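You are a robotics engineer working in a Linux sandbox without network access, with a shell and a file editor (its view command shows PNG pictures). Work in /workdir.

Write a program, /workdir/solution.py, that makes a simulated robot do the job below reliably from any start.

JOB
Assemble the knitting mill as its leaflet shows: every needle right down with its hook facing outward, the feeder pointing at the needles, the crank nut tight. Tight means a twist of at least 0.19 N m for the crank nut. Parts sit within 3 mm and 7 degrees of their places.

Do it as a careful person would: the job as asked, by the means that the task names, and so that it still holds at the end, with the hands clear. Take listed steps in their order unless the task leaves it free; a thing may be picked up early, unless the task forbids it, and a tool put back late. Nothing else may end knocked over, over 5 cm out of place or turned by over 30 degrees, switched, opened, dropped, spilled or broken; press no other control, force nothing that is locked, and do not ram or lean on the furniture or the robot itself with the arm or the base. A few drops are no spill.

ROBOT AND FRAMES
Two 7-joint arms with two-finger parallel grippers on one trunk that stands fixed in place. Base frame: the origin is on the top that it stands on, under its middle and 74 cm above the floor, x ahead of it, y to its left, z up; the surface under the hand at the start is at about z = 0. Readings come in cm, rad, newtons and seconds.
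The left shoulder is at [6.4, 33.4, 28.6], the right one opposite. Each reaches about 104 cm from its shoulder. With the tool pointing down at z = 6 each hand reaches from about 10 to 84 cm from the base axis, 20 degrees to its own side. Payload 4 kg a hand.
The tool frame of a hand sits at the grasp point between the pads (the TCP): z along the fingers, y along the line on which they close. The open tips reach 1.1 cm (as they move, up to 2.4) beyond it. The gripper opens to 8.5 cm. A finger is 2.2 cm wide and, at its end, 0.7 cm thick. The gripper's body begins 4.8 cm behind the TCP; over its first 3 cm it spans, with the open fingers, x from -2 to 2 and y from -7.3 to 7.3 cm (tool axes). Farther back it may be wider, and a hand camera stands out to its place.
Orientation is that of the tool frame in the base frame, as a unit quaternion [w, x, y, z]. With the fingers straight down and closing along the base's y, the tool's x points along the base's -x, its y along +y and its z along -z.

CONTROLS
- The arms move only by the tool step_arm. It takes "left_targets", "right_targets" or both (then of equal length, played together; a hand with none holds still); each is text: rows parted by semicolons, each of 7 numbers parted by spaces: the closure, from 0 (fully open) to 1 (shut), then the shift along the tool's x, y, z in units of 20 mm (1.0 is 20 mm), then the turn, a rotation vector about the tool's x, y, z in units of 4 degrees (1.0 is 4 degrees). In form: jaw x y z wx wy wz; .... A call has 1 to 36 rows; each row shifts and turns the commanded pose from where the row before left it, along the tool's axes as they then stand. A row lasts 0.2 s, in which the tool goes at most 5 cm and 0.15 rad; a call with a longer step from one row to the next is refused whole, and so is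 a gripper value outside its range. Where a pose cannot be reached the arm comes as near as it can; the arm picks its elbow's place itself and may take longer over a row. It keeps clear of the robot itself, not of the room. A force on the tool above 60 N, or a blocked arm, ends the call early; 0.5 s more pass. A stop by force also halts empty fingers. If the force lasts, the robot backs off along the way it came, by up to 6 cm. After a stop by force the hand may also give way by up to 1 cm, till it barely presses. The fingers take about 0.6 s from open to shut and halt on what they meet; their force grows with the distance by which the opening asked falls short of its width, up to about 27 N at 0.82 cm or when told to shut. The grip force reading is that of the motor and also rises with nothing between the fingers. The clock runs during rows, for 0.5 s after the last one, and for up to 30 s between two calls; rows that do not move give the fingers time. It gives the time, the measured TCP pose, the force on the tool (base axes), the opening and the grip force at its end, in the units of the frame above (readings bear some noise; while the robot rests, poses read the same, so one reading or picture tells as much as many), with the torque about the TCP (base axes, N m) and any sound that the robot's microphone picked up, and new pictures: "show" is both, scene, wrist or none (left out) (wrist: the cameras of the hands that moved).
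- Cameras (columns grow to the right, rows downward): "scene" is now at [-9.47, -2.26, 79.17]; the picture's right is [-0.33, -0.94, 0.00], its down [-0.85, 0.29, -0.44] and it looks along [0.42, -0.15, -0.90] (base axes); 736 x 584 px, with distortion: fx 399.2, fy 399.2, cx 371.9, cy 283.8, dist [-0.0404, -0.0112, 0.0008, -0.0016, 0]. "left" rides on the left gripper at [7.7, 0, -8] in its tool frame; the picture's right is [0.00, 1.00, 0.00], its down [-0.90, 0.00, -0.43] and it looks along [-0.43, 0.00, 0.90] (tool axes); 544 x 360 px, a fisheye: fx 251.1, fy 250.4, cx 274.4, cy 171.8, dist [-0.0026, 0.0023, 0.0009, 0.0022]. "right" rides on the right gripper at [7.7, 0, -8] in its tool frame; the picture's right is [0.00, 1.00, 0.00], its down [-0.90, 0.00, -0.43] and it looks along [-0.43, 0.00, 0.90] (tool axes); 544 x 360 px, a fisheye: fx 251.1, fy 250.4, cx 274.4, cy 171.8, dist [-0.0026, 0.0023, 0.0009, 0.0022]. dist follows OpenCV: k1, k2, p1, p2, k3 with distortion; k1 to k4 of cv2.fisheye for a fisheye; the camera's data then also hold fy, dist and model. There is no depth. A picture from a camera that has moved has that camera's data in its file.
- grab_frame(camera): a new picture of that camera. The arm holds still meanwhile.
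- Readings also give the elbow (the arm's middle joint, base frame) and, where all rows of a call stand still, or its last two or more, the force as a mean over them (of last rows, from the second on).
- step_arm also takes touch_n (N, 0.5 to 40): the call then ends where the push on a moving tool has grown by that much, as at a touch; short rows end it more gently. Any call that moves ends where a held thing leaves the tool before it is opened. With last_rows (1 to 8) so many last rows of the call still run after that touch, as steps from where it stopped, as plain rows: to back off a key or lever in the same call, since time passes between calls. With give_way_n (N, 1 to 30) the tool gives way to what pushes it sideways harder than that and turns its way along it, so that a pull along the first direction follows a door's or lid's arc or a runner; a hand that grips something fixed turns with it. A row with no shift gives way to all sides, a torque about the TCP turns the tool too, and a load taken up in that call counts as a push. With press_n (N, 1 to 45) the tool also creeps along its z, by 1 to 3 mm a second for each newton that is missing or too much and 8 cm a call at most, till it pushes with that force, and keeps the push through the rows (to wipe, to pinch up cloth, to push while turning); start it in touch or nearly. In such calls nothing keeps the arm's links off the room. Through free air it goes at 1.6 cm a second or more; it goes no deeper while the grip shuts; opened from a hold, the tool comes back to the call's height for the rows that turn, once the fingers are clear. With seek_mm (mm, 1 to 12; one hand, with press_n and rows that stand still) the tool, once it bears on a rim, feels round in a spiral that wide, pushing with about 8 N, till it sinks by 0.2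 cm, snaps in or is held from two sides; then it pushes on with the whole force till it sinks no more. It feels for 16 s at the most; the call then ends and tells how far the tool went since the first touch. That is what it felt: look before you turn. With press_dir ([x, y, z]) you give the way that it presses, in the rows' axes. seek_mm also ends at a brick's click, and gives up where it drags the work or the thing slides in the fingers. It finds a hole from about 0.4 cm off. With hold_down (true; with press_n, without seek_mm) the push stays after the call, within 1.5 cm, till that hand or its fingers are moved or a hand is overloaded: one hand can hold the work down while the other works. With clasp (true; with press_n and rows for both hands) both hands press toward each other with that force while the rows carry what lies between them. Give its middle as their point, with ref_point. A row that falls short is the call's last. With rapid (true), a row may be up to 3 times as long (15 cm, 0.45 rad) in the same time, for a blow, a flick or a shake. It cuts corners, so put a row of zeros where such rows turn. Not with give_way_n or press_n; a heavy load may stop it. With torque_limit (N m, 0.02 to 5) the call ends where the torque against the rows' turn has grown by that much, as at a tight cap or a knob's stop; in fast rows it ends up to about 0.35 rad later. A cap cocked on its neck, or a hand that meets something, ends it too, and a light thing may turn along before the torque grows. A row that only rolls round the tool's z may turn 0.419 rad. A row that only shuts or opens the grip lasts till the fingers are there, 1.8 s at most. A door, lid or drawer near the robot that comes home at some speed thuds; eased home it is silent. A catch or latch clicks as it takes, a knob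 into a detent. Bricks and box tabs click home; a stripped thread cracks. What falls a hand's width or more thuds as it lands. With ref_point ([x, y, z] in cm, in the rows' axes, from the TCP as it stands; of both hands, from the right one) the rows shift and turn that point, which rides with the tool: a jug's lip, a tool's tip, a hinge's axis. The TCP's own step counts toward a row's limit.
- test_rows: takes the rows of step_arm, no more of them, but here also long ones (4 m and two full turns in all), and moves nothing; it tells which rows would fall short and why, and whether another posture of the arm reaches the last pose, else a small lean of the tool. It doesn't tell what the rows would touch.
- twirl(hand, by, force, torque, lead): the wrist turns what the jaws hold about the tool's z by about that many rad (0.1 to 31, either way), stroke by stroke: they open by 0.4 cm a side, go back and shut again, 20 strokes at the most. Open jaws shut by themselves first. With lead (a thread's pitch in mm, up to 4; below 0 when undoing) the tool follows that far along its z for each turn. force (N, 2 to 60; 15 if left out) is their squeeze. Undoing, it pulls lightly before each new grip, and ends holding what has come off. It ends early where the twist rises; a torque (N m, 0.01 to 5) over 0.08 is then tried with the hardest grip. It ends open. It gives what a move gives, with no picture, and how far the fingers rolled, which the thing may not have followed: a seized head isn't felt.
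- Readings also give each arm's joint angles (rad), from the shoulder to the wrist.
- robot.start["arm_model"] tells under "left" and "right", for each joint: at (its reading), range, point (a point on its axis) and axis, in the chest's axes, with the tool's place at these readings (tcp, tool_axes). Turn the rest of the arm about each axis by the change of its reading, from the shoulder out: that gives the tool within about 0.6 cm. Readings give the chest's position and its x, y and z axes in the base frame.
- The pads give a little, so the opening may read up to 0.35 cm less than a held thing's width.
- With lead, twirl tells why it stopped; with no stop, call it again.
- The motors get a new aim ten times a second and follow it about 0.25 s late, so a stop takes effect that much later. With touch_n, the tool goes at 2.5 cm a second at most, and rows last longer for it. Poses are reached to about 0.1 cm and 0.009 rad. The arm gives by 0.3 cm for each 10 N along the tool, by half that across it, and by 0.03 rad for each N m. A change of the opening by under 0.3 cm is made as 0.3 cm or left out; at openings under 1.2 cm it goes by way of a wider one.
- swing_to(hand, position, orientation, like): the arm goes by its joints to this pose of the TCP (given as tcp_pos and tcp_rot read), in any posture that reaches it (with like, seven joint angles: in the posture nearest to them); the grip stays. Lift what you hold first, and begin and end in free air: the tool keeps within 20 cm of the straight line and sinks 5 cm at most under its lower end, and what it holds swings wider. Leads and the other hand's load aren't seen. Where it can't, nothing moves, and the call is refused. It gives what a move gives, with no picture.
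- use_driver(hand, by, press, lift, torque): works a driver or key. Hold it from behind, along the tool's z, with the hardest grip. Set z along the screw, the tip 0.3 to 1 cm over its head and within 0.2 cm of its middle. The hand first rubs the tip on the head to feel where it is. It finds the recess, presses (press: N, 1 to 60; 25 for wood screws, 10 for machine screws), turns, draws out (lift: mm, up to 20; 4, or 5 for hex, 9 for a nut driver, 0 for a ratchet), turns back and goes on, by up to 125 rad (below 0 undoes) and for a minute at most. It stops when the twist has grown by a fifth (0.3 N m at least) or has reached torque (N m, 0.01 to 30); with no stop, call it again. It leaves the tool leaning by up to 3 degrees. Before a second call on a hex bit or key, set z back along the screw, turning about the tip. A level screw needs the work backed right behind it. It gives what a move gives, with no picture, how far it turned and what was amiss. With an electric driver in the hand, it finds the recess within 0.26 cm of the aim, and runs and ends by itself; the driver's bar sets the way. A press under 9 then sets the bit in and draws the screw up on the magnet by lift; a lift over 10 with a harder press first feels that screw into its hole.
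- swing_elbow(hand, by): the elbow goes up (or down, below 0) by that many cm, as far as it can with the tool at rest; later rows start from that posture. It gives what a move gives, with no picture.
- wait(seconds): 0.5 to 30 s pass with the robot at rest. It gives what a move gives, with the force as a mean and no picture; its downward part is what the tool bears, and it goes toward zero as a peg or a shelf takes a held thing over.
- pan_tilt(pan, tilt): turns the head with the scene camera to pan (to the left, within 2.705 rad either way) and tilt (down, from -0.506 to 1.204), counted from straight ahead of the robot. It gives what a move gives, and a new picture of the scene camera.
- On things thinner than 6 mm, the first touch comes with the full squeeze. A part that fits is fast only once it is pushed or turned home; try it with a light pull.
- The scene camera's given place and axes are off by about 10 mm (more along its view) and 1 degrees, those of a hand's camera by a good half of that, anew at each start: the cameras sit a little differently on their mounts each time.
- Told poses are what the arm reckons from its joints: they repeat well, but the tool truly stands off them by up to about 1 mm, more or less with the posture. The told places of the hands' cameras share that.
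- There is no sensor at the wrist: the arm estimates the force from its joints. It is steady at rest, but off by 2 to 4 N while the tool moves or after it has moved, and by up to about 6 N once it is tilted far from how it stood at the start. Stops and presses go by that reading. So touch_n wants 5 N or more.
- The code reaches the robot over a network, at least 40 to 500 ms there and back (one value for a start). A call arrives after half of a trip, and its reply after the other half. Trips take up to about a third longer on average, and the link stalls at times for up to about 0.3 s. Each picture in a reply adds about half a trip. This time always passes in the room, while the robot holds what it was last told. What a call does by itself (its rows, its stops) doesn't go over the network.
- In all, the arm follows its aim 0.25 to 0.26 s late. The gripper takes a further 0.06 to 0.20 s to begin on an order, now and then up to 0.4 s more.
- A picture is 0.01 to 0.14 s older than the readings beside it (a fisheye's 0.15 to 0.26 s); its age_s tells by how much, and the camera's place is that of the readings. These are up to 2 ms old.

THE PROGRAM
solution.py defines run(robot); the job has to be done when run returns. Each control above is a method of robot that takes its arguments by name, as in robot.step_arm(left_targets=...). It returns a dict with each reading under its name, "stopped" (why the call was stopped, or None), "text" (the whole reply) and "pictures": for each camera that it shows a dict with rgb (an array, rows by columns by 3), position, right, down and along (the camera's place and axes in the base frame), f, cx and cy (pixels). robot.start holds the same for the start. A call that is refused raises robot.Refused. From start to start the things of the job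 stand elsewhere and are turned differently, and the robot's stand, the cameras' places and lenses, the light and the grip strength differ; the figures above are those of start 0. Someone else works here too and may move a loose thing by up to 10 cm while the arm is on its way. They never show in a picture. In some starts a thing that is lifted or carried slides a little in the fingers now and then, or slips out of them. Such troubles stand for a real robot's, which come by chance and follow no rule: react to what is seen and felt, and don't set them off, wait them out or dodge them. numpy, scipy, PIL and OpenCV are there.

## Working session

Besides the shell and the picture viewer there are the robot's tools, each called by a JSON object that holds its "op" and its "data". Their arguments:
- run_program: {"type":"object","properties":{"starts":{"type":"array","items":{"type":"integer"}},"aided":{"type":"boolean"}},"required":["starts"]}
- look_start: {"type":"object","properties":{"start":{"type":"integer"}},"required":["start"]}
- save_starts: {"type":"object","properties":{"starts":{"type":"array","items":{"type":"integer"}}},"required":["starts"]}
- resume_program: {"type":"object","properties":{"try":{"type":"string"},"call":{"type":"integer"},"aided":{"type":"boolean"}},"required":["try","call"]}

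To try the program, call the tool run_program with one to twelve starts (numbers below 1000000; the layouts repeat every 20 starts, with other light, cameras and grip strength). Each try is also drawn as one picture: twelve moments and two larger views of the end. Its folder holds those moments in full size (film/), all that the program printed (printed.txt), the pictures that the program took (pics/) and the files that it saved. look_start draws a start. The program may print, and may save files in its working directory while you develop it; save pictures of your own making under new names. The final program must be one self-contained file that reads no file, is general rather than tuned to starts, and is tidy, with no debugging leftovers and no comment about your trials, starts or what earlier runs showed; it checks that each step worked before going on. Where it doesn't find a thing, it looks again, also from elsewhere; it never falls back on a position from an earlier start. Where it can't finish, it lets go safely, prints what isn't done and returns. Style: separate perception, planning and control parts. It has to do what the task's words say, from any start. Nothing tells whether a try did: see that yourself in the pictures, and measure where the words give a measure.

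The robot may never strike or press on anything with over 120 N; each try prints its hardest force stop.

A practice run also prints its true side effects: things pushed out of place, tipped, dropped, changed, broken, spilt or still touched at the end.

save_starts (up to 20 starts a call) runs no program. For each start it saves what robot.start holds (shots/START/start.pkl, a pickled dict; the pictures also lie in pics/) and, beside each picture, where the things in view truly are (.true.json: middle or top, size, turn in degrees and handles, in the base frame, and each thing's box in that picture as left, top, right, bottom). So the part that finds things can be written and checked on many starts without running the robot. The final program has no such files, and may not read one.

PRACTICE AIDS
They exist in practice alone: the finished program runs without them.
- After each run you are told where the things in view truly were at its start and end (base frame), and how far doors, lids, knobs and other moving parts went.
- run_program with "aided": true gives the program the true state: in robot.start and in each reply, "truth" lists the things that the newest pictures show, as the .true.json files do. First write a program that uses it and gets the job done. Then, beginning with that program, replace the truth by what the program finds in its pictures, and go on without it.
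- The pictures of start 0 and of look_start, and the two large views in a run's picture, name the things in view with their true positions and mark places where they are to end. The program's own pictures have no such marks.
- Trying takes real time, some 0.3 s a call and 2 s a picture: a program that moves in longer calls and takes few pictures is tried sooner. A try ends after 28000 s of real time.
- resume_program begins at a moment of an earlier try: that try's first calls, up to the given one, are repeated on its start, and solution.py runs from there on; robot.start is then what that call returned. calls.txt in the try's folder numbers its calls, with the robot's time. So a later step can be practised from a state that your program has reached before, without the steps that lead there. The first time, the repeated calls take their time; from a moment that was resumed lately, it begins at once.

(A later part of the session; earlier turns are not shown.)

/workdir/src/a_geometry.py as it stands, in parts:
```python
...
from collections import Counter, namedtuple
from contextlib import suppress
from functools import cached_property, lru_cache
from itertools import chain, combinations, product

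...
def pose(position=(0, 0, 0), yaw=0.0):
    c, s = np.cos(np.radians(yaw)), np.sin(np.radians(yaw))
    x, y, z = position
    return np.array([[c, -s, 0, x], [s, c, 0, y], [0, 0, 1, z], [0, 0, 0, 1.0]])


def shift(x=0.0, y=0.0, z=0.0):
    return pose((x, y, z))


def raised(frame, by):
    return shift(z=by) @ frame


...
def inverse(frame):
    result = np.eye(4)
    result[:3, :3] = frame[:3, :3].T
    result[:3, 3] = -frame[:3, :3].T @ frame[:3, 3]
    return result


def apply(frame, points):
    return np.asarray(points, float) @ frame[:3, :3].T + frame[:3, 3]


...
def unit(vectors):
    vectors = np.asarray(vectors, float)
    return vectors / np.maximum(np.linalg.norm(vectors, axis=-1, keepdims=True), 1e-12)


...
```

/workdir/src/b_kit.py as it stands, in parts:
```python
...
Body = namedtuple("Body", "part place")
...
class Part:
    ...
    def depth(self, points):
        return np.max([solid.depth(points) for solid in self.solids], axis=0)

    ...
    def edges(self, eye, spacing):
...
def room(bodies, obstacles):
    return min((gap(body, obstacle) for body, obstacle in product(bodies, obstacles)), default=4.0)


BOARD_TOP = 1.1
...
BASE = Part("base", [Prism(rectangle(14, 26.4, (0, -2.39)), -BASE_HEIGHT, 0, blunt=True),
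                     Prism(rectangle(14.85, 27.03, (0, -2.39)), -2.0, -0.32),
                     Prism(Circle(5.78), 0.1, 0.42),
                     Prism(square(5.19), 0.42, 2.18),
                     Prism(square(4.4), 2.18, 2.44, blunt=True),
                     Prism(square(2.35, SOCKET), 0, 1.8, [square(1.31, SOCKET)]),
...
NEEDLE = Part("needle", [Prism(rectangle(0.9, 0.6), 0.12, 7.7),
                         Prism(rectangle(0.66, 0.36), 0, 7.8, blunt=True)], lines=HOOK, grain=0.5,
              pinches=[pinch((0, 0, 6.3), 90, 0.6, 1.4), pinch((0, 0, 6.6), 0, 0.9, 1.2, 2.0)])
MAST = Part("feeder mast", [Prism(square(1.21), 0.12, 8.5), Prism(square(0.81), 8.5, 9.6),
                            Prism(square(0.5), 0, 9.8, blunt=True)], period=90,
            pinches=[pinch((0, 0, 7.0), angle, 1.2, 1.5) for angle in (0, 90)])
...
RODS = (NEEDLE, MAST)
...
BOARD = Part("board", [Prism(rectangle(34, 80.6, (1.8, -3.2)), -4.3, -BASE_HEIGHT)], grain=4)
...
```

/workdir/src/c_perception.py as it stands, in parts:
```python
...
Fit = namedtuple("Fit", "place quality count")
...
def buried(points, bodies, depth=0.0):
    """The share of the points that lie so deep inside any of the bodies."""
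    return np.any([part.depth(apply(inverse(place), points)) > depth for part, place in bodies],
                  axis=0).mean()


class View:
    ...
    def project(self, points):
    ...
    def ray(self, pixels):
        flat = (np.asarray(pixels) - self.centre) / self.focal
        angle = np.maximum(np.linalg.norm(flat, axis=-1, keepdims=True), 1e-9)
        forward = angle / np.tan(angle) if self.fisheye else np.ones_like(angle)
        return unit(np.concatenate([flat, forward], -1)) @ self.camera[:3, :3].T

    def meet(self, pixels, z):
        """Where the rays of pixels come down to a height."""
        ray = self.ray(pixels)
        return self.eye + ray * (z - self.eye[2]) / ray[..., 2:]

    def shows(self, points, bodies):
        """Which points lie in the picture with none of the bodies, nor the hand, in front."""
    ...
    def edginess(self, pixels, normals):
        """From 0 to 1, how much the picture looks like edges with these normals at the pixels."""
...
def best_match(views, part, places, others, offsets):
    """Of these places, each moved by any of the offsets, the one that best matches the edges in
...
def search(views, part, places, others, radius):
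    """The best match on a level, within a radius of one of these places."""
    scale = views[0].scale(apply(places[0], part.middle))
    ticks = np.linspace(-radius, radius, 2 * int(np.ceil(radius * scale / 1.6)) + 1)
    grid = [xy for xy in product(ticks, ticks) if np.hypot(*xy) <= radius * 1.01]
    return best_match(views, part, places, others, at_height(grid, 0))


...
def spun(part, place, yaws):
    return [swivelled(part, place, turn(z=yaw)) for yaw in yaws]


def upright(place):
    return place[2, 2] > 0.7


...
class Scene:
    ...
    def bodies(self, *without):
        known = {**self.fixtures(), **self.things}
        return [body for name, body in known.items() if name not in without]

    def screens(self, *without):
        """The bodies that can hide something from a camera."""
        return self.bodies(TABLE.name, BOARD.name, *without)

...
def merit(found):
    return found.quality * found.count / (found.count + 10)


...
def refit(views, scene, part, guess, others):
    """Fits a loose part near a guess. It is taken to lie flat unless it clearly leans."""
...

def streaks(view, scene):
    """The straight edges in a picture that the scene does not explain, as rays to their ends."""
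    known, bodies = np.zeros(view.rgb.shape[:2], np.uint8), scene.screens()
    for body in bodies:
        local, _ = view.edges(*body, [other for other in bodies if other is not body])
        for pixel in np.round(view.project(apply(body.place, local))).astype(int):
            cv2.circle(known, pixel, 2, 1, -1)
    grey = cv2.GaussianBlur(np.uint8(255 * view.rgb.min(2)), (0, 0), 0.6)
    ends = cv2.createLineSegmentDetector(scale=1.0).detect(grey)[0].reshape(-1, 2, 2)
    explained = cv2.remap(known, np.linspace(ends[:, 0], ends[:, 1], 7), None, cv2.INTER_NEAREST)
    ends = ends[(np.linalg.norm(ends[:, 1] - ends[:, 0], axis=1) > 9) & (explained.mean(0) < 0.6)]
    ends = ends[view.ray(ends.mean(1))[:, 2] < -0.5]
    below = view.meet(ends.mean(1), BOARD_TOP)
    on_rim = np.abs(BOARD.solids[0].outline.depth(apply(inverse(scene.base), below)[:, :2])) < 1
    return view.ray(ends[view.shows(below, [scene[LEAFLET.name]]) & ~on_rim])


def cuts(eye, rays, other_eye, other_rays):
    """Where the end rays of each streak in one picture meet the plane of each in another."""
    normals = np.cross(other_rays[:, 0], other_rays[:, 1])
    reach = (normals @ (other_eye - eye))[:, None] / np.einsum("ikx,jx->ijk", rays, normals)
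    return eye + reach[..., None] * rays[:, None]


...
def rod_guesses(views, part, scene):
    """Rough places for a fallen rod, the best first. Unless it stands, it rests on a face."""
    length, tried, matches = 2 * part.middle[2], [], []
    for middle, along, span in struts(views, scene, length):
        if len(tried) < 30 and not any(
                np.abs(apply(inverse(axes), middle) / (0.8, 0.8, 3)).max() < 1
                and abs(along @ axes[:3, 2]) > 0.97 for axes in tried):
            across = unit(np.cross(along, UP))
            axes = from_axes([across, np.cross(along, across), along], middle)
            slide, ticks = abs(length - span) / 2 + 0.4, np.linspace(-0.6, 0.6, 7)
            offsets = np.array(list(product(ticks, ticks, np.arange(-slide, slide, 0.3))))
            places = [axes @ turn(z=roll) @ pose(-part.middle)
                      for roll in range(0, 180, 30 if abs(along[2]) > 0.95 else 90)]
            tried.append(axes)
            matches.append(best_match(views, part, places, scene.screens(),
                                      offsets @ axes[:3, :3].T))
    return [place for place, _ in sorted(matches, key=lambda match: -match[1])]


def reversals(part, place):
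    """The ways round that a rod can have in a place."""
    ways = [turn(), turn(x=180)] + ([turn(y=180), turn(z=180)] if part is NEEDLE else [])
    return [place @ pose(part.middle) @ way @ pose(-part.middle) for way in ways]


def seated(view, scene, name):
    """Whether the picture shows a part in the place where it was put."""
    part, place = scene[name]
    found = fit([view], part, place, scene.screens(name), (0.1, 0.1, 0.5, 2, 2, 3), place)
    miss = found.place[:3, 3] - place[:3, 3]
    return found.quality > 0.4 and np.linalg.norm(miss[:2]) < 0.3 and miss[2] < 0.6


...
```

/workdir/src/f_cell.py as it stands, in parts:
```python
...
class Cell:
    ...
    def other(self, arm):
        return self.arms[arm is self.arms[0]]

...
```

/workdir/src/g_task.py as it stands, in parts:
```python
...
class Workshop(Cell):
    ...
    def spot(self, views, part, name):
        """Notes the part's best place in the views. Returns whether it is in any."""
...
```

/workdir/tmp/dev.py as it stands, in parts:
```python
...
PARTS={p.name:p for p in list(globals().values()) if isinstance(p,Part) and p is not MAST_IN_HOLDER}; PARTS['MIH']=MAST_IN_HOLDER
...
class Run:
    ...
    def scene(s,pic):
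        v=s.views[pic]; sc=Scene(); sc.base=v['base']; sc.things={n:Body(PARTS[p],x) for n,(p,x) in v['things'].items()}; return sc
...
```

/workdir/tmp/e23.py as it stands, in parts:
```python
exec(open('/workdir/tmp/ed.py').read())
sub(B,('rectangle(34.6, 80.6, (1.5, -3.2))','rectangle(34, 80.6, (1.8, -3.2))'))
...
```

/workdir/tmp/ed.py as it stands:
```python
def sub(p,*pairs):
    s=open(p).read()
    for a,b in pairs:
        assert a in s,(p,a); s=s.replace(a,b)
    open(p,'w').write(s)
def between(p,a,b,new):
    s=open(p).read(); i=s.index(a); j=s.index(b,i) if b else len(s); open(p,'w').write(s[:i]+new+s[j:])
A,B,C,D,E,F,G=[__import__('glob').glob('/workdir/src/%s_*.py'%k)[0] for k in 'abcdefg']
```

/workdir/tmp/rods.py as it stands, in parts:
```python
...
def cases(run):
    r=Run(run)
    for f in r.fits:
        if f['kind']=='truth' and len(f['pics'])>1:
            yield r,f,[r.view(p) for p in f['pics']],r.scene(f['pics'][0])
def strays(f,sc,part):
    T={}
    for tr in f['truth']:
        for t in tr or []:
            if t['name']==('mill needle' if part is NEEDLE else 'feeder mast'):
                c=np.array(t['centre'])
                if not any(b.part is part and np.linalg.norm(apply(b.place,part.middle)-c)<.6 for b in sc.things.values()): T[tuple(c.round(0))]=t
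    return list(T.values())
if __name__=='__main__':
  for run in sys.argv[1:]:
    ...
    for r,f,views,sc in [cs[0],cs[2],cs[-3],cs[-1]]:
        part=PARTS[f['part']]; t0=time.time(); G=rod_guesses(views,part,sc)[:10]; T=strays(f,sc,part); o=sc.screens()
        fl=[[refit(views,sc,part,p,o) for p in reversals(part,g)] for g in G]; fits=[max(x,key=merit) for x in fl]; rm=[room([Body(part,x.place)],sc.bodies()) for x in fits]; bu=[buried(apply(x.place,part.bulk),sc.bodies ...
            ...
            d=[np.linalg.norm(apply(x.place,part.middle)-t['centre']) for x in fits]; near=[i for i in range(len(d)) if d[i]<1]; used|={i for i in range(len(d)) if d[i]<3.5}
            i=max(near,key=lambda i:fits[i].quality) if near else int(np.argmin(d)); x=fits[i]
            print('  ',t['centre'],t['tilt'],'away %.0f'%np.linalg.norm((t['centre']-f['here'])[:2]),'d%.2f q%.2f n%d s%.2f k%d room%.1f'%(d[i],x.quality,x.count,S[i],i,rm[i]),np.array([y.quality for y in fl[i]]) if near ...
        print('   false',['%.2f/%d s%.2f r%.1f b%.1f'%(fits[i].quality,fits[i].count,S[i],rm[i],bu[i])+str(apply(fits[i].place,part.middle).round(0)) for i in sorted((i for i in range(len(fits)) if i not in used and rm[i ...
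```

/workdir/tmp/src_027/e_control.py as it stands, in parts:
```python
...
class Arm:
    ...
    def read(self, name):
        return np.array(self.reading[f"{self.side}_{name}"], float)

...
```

View /workdir/tmp/v048.png

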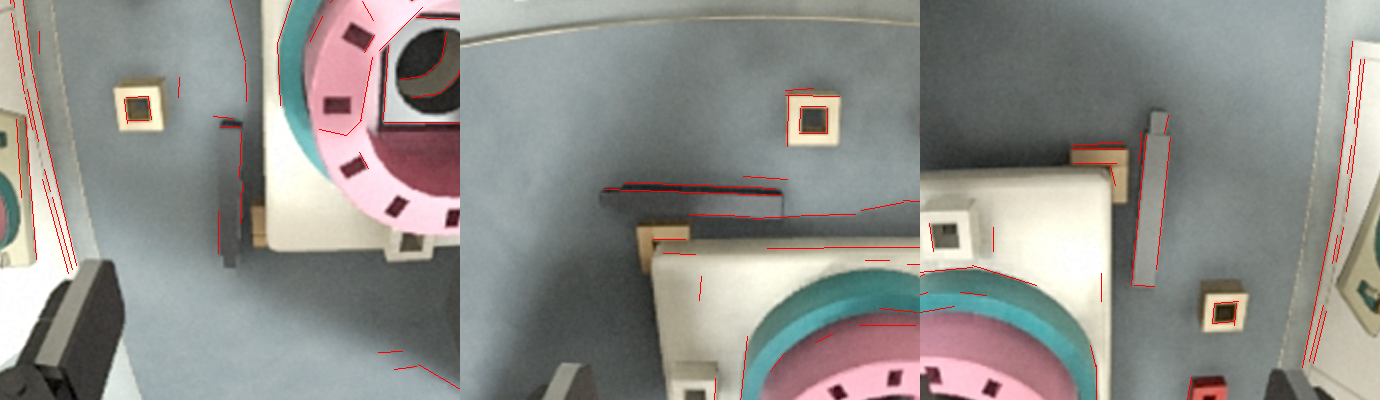

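```bash
cd /workdir && cat > tmp/e24.py <<'E'
exec(open('/workdir/tmp/ed.py').read())
sub(A,('from contextlib import suppress\n','from contextlib import suppress\nfrom copy import copy\n'))
between(C,'def streaks(','def cuts(','''def blanked(view, scene):
    """A view in which the edges of the known bodies, and the foot of the base, do not count."""
    unknown = np.ones(view.rgb.shape[:2], np.float32)
    for body in [*scene.screens(), Body(BASE, raised(scene.base, -1))]:
        local, _ = view.edges(*body, [other for other in scene.screens() if other.part in RODS])
        for pixel in np.round(view.project(apply(body.place, local))).astype(int):
            cv2.circle(unknown, pixel, 2, 0, -1)
    view = copy(view)
    view.structure = view.structure * unknown[..., None]
    return view


def streaks(view, scene):
    """The straight edges in a picture that lie over the board, as the rays to their ends."""
    grey = cv2.GaussianBlur(np.uint8(255 * view.rgb.min(2)), (0, 0), 0.6)
    ends = cv2.createLineSegmentDetector(scale=1.0).detect(grey)[0].reshape(-1, 2, 2)
    lines = ends[:, 1] - ends[:, 0]
    clarity = view.edginess(np.linspace(ends[:, 0], ends[:, 1], 7), unit(lines[:, ::-1] * [1, -1]))
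    below = view.meet(ends.mean(1), BOARD_TOP)
    inside = BOARD.solids[0].outline.depth(apply(inverse(scene.base), below)[:, :2]) > 1
    return view.ray(ends[(np.linalg.norm(lines, axis=1) > 9) & ((clarity > 0).mean(0) > 0.4)
                         & inside & view.shows(below, [])])


''')
sub(C,('[other for other in scene.screens() if other.part in RODS]','[other for other in scene.screens() if other.part is not body.part]'))
E
python tmp/e24.py; cd tmp && python - <<'E'
s=open('rods.py').read()
s=s.replace("t0=time.time(); G=","t0=time.time(); views=[blanked(v,sc) for v in views]; G=")
s=s.replace("key=lambda i:-merit(fits[i]))","key=lambda i:-S[i])").replace("key=lambda i:fits[i].quality","key=lambda i:S[i]")
open('rods.py','w').write(s)
E
python rods.py 029_start190 030_start184 031_start161 | cut -c1-170
```

```text
029_start190 [37, 38, 39] 9s
   [28.5, -21.5, 7.0] 0 away 0 d0.09 q0.86 n111 s0.55 k7 room0.0 [0.82 0.82 0.86 0.81]
   false ['0.67/82 s0.54 r-0.1 b0.0[28. -8.  2.]', '0.68/102 s0.53 r-0.1 b0.0[37. -8.  2.]', '0.69/84 s0.52 r-0.1 b0.0[28. -8.  2.]']
029_start190 [47, 48, 49] 10s
   [40.9, 0.3, 3.6] 126 away 7 d0.08 q0.80 n139 s0.59 k0 room-0.0 [0.8  0.68 0.61 0.64]
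   [36.9, -2.0, 4.8] 90 away 6 d0.12 q0.87 n159 s0.52 k5 room-0.0 [0.87 0.85 0.81 0.83]
   false ['1.00/14 s0.74 r-0.2 b0.3[39.  6.  2.]', '0.57/91 s0.30 r-0.5 b0.2[40. 10.  2.]', '0.38/135 s0.16 r0.1 b0.0[39. 15.  8.]']
029_start190 [52, 53, 54] 9s
   [28.5, -21.6, 7.0] 0 away 4 d4.46 q0.87 n97 s0.51 k8 room-1.0 
   [32.7, -21.5, 7.0] 1 away 0 d1.62 q0.87 n97 s0.51 k8 room-1.0 
   false ['0.66/83 s0.53 r-0.1 b0.0[37. -8.  2.]', '0.64/89 s0.48 r0.0 b0.0[32. -8.  2.]', '0.58/95 s0.46 r-0.1 b0.0[28. -8.  2.]']
029_start190 [62, 63, 64] 5s
   [43.8, 12.6, 6.0] 0 away 0 d12.25 q0.52 n105 s0.26 k7 room-1.5 
   false ['0.70/70 s0.43 r-0.4 b0.3[38. -1.  5.]', '0.57/163 s0.33 r0.6 b0.0[41.  0.  5.]', '0.62/112 s0.33 r-0.4 b0.0[36. -1.  6.]']
030_start184 [36, 37, 38] 10s
   [32.6, -10.4, 4.6] 90 away 5 d0.22 q0.50 n171 s0.47 k1 room0.0 [0.5  0.46 0.45 0.48]
   false ['0.35/179 s0.24 r0.0 b0.0[34. -2.  5.]', '0.57/88 s0.19 r0.2 b0.0[ 33. -25.   2.]', '0.48/29 s0.05 r-0.8 b0.3[29.  1.  8.]']
030_start184 [46, 47, 48] 10s
   [17.9, -7.5, 1.4] 90 away 12 d0.18 q0.71 n90 s0.61 k5 room0.0 [0.59 0.69 0.71 0.65]
   [22.3, -14.6, 1.4] 90 away 5 d0.17 q0.63 n148 s0.70 k2 room0.0 [0.63 0.59 0.51 0.6 ]
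   [32.6, -10.4, 4.6] 90 away 6 d5.98 q0.73 n11 s0.00 k6 room-1.8 
   false ['0.48/186 s0.30 r0.2 b0.0[ 26. -13.   4.]', '0.48/147 s0.28 r0.0 b0.0[ 23. -18.   4.]']
030_start184 [56, 57, 58] 10s
   [17.9, -7.5, 1.4] 90 away 10 d8.39 q0.65 n144 s0.56 k7 room0.0 
   [33.0, -16.4, 1.6] 90 away 11 d0.09 q0.81 n130 s0.78 k3 room-0.2 [0.8  0.81 0.8  0.77]
   [22.3, -14.6, 1.4] 90 away 10 d0.18 q0.65 n144 s0.56 k7 room0.0 [0.5  0.52 0.65 0.51]
   [33.5, -11.9, 4.6] 90 away 8 d0.25 q0.52 n176 s0.56 k9 room-0.0 [0.52 0.5  0.49 0.47]
   [38.4, -7.6, 1.4] 90 away 11 d0.09 q0.83 n168 s0.67 k2 room-0.0 [0.8  0.81 0.77 0.83]
   false ['0.42/144 s0.16 r0.0 b0.0[ 29. -10.   8.]']
030_start184 [66, 67, 68] 6s
   [36.6, 12.8, 1.7] 90 away 5 d1.13 q0.74 n180 s0.48 k1 room-0.0 
   false ['0.60/103 s0.53 r-0.0 b0.0[37. -9.  2.]', '0.59/103 s0.53 r-0.0 b0.0[37. -9.  2.]', '0.59/103 s0.53 r-0.0 b0.0[37. -9.  2.]']
031_start161 [42, 43, 44] 10s
   [38.1, -7.3, 1.4] 90 away 8 d0.23 q0.53 n151 s0.64 k4 room-0.0 [0.52 0.53 0.5  0.46]
   false ['0.55/98 s0.17 r0.0 b0.0[35. -5.  2.]']
031_start161 [52, 53, 54] 10s
   [17.9, -17.4, 5.0] 0 away 13 d14.74 q0.62 n183 s0.63 k4 room-0.0 
   [32.2, -16.7, 1.6] 90 away 6 d0.08 q0.63 n183 s0.63 k8 room-0.0 [0.5  0.56 0.63 0.55]
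   [38.1, -7.3, 1.4] 90 away 10 d0.03 q0.66 n172 s0.68 k2 room0.0 [0.61 0.59 0.55 0.66]
   false []
031_start161 [62, 63, 64] 10s
   [17.9, -17.4, 5.0] 0 away 8 d3.81 q0.51 n177 s0.51 k6 room-0.2 
   [21.2, -17.0, 3.0] 64 away 5 d0.14 q0.63 n164 s0.55 k7 room-0.0 [0.63 0.63 0.59 0.61]
   [32.2, -16.7, 1.6] 90 away 8 d0.06 q0.62 n185 s0.68 k0 room-0.0 [0.59 0.58 0.62 0.57]
   [38.1, -7.3, 1.4] 90 away 14 d0.05 q0.78 n138 s0.68 k3 room0.0 [0.75 0.69 0.66 0.78]
   [27.1, -15.4, 1.4] 90 away 3 d0.09 q0.67 n174 s0.68 k4 room0.0 [0.57 0.56 0.59 0.67]
   false ['1.00/12 s0.39 r-0.6 b0.2[41.  8.  5.]']
031_start161 [72, 73, 74] 6s
   [20.8, 12.0, 4.9] 90 away 4 d0.16 q0.80 n200 s0.56 k3 room-0.0 [0.8  0.76]
   false []
```

```bash
cd /workdir && cat > tmp/e25.py <<'E'
exec(open('/workdir/tmp/ed.py').read())
sub(C,('''def seated(''','''def fit_rod(views, scene, part, guess, others):
    """Fits a rod near a guess, whichever way round it is."""
    return max((refit(views, scene, part, way, others) for way in reversals(part, guess)),
               key=merit)


def find_rods(views, part, scene):
    """Places where a fallen rod may be, the best first. It has to rest on something, and its
    edges have to stop where it ends."""
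    views, others, found = [blanked(view, scene) for view in views], scene.screens(), []
    for guess in rod_guesses(views, part, scene)[:10]:
        place, _, count = fit_rod(views, scene, part, guess, others)
        here, *beyond = (best_match(views, part, [place @ shift(z=z)], others, np.zeros((1, 3)))[1]
                         for z in (0, 2 * part.middle[2], -2 * part.middle[2]))
        if (count > 60 and buried(apply(place, part.bulk), scene.bodies()) < 0.5
                and room([Body(part, place)], scene.bodies()) < 0.5):
            found.append(Fit(place, here - max(beyond) / 2, count))
    return sorted(found, key=merit, reverse=True)


def seated('''))
E
python tmp/e25.py; cd tmp && python - <<'E'
s=open('rods.py').read()
s=s[:s.index("if __name__")]+'''
def one(a):
    run,k=a; r,f,views,sc=list(cases(run))[k]; part=PARTS[f['part']]
    fits=find_rods(views,part,sc); T=strays(f,sc,part); A=strays(f,sc,NEEDLE)+strays(f,sc,MAST)
    mid=[apply(x.place,part.middle) for x in fits]; out=f"{run[:3]}/{k} "
    for t in T:
        if np.linalg.norm((t['centre']-f['here'])[:2])>14: continue
        near=[i for i,m in enumerate(mid) if np.linalg.norm(m-t['centre'])<1.3]
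        out+=(' t%d:%.2f(d%.1f)'%(t['tilt'],merit(fits[near[0]]),np.linalg.norm(mid[near[0]]-t['centre'])) if near else ' t%d:MISS'%t['tilt'])
    bad=[i for i,m in enumerate(mid) if all(np.linalg.norm(m-t['centre'])>4 for t in A)]
    return out+' | false '+' '.join('%.2f%s'%(merit(fits[i]),mid[i].round(0)) for i in bad[:2])
if __name__=='__main__':
    from multiprocessing import Pool
    jobs=[(run,k) for run in sys.argv[1:] for k in range(len(list(cases(run))))]
    with Pool(4) as p: print('\\n'.join(p.map(one,jobs)))
'''
open('rods.py','w').write(s)
E
nproc; OMP_NUM_THREADS=1 OPENBLAS_NUM_THREADS=1 timeout 500 python rods.py 029_start190 030_start184 031_start161 | cut -c1-170
```

```text
2
029/0  t0:0.46(d0.1) | false 0.29[37. -8.  2.] 0.28[28. -8.  2.]
029/1  t132:0.46(d0.2) | false 0.10[40. 12. -7.]
029/2  t126:0.49(d0.1) t90:0.45(d0.1) | false 0.15[40. 10.  2.] 0.04[39. 15.  8.]
029/3  t0:MISS t1:MISS | false 0.33[32. -8.  2.] 0.29[37. -8.  2.]
029/4  t0:MISS t0:MISS t0:MISS | false 0.28[32. -8.  1.] 0.27[33. -8.  1.]
029/5  t0:MISS | false 
030/0  t90:0.40(d0.2) | false 0.17[34. -2.  5.] 0.11[ 33. -25.   2.]
030/1  t90:0.51(d0.1) t90:0.48(d0.1) | false 
030/2  t90:0.52(d0.2) t90:0.61(d0.2) t90:MISS | false 0.22[ 26. -13.   4.] 0.19[ 23. -18.   4.]
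030/3  t90:0.37(d0.2) t90:0.58(d0.3) | false 
030/4  t90:MISS t90:0.67(d0.1) t90:0.48(d0.2) t90:0.39(d0.2) t90:0.58(d0.1) | false 0.13[ 29. -10.   8.]
030/5  t90:MISS t90:0.62(d0.1) t90:0.52(d0.3) t90:MISS t90:0.60(d0.3) t90:0.61(d0.1) | false 
030/6  t90:0.38(d1.1) | false 
031/0  t90:0.55(d0.2) | false 
031/1  t1:0.23(d0.1) | false 0.23[ 22. -13.   2.] 0.20[ 25. -13.   2.]
031/2  t0:MISS t90:0.55(d0.1) t90:0.59(d0.0) | false 
031/3  t90:0.53(d0.1) t90:0.61(d0.2) t90:0.52(d0.2) | false 
031/4  t0:MISS t64:0.42(d0.1) t90:0.51(d0.1) t90:0.57(d0.1) | false 
031/5  t64:0.50(d0.1) t90:0.50(d0.1) t90:0.59(d0.2) t95:0.48(d0.1) t90:0.52(d0.2) | false 
031/6  t90:0.49(d0.2) | false 
```

```bash
cd /workdir && cat > tmp/e26.py <<'E'
exec(open('/workdir/tmp/ed.py').read())
sub(C,('''def reversals(''','''def standing_guesses(views, part, scene, point):
    """Rough places for a rod that has dropped straight down near a point and stayed upright."""
    spots = [point + (x, y, 0) for x, y in product((-3, 0, 3), repeat=2)]
    places = [pose((*spot[:2], floor)) for spot in spots
              for floor in {BOARD_TOP, *(scene.floor(spot + 2 * side) for side in SQUARE)}]
    return [search(views, part, spun(part, place, range(0, 180, 45)), scene.screens(), 2.1)
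            for place in places]


def reversals('''),
('''    return [place for place, _ in sorted(matches, key=lambda match: -match[1])]
''','''    return matches
'''),
('''def find_rods(views, part, scene):''','''def find_rods(views, part, scene, point):'''),
('''    for guess in rod_guesses(views, part, scene)[:10]:
''','''    groups = rod_guesses(views, part, scene), standing_guesses(views, part, scene, point)
    for guess, _ in chain(*(sorted(group, key=lambda match: -match[1])[:7] for group in groups)):
'''))
sub(C,('*(scene.floor(spot + 2 * side) for side in SQUARE)}','*(scene.floor(spot + (x, y, 0))\n                                         for x, y in product((-1.5, 1.5), repeat=2))}'))
E
python tmp/e26.py; cd tmp && sed -i "s/fits=find_rods(views,part,sc)/t0=time.time(); fits=find_rods(views,part,sc,f['here'])/; s/out=f\"{run\[:3\]}\/{k} \"/out=f\"{run[:3]}\/{k} {time.time()-t0:.0f}s\"/; s/Pool(4)/Pool(2)/" rods.py && OMP_NUM_THREADS=1 OPENBLAS_NUM_THREADS=1 timeout 550 python rods.py 029_start190 030_start184 031_start161 | cut -c1-170
```

```text
029/0 11s t0:0.46(d0.1) | false 0.29[37. -8.  2.] 0.28[28. -8.  2.]
029/1 13s t132:0.46(d0.2) | false 0.15[30.  1.  8.]
029/2 15s t126:0.49(d0.1) t90:0.45(d0.1) | false 0.15[40. 10.  2.] 0.12[39.  7.  8.]
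029/3 11s t0:0.35(d0.1) t1:0.43(d0.1) | false 0.33[32. -8.  2.] 0.29[37. -8.  2.]
029/4 11s t0:0.45(d0.1) t0:MISS t0:MISS | false 0.28[32. -8.  1.] 0.27[33. -8.  1.]
029/5 8s t0:0.30(d0.0) | false 
030/0 17s t90:0.40(d0.2) | false 0.17[30. -2.  8.] 0.17[30. -3.  5.]
030/1 16s t90:0.51(d0.1) t90:0.48(d0.1) | false 0.16[ 17. -10.   5.] 0.13[ 25. -12.   5.]
030/2 17s t90:0.52(d0.2) t90:0.61(d0.2) t90:MISS | false 0.19[ 23. -18.   4.] 0.18[ 28. -12.   5.]
030/3 15s t90:0.37(d0.2) t90:0.58(d0.3) | false 0.24[30. -2.  8.] 0.19[30. -2.  8.]
030/4 17s t90:MISS t90:0.67(d0.1) t90:0.48(d0.2) t90:MISS t90:0.58(d0.1) | false 0.18[ 29. -10.   8.] 0.18[28. -4.  5.]
030/5 15s t90:MISS t90:0.62(d0.1) t90:0.52(d0.3) t90:MISS t90:0.60(d0.3) t90:0.57(d0.2) | false 0.14[35. -3.  5.] 0.12[35. -3.  5.]
030/6 8s t90:0.38(d1.1) | false 0.12[35.  7.  6.] 0.10[35.  6.  6.]
031/0 15s t90:0.55(d0.2) | false 0.10[30. -2.  8.] 0.09[31. -2.  8.]
031/1 16s t1:0.37(d0.1) | false 0.20[ 25. -13.   2.] 0.02[20. -8.  5.]
031/2 15s t0:MISS t90:0.55(d0.1) t90:0.59(d0.0) | false 0.13[ 30. -13.   8.] 0.11[ 28. -13.   5.]
031/3 16s t90:0.53(d0.1) t90:0.61(d0.2) t90:0.52(d0.2) | false 0.26[ 31. -12.   5.] 0.26[ 31. -12.   5.]
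031/4 15s t0:MISS t64:0.39(d0.2) t90:0.51(d0.1) t90:0.57(d0.1) | false 0.18[ 28. -12.   5.] 0.16[ 22. -13.   8.]
031/5 14s t64:0.50(d0.1) t90:0.50(d0.1) t90:0.59(d0.2) t95:0.48(d0.1) t90:MISS | false 0.21[ 29. -11.   5.] 0.16[ 29. -11.   5.]
031/6 9s t90:0.49(d0.2) | false 0.17[25. 12.  6.] 0.17[25. 12.  6.]
```

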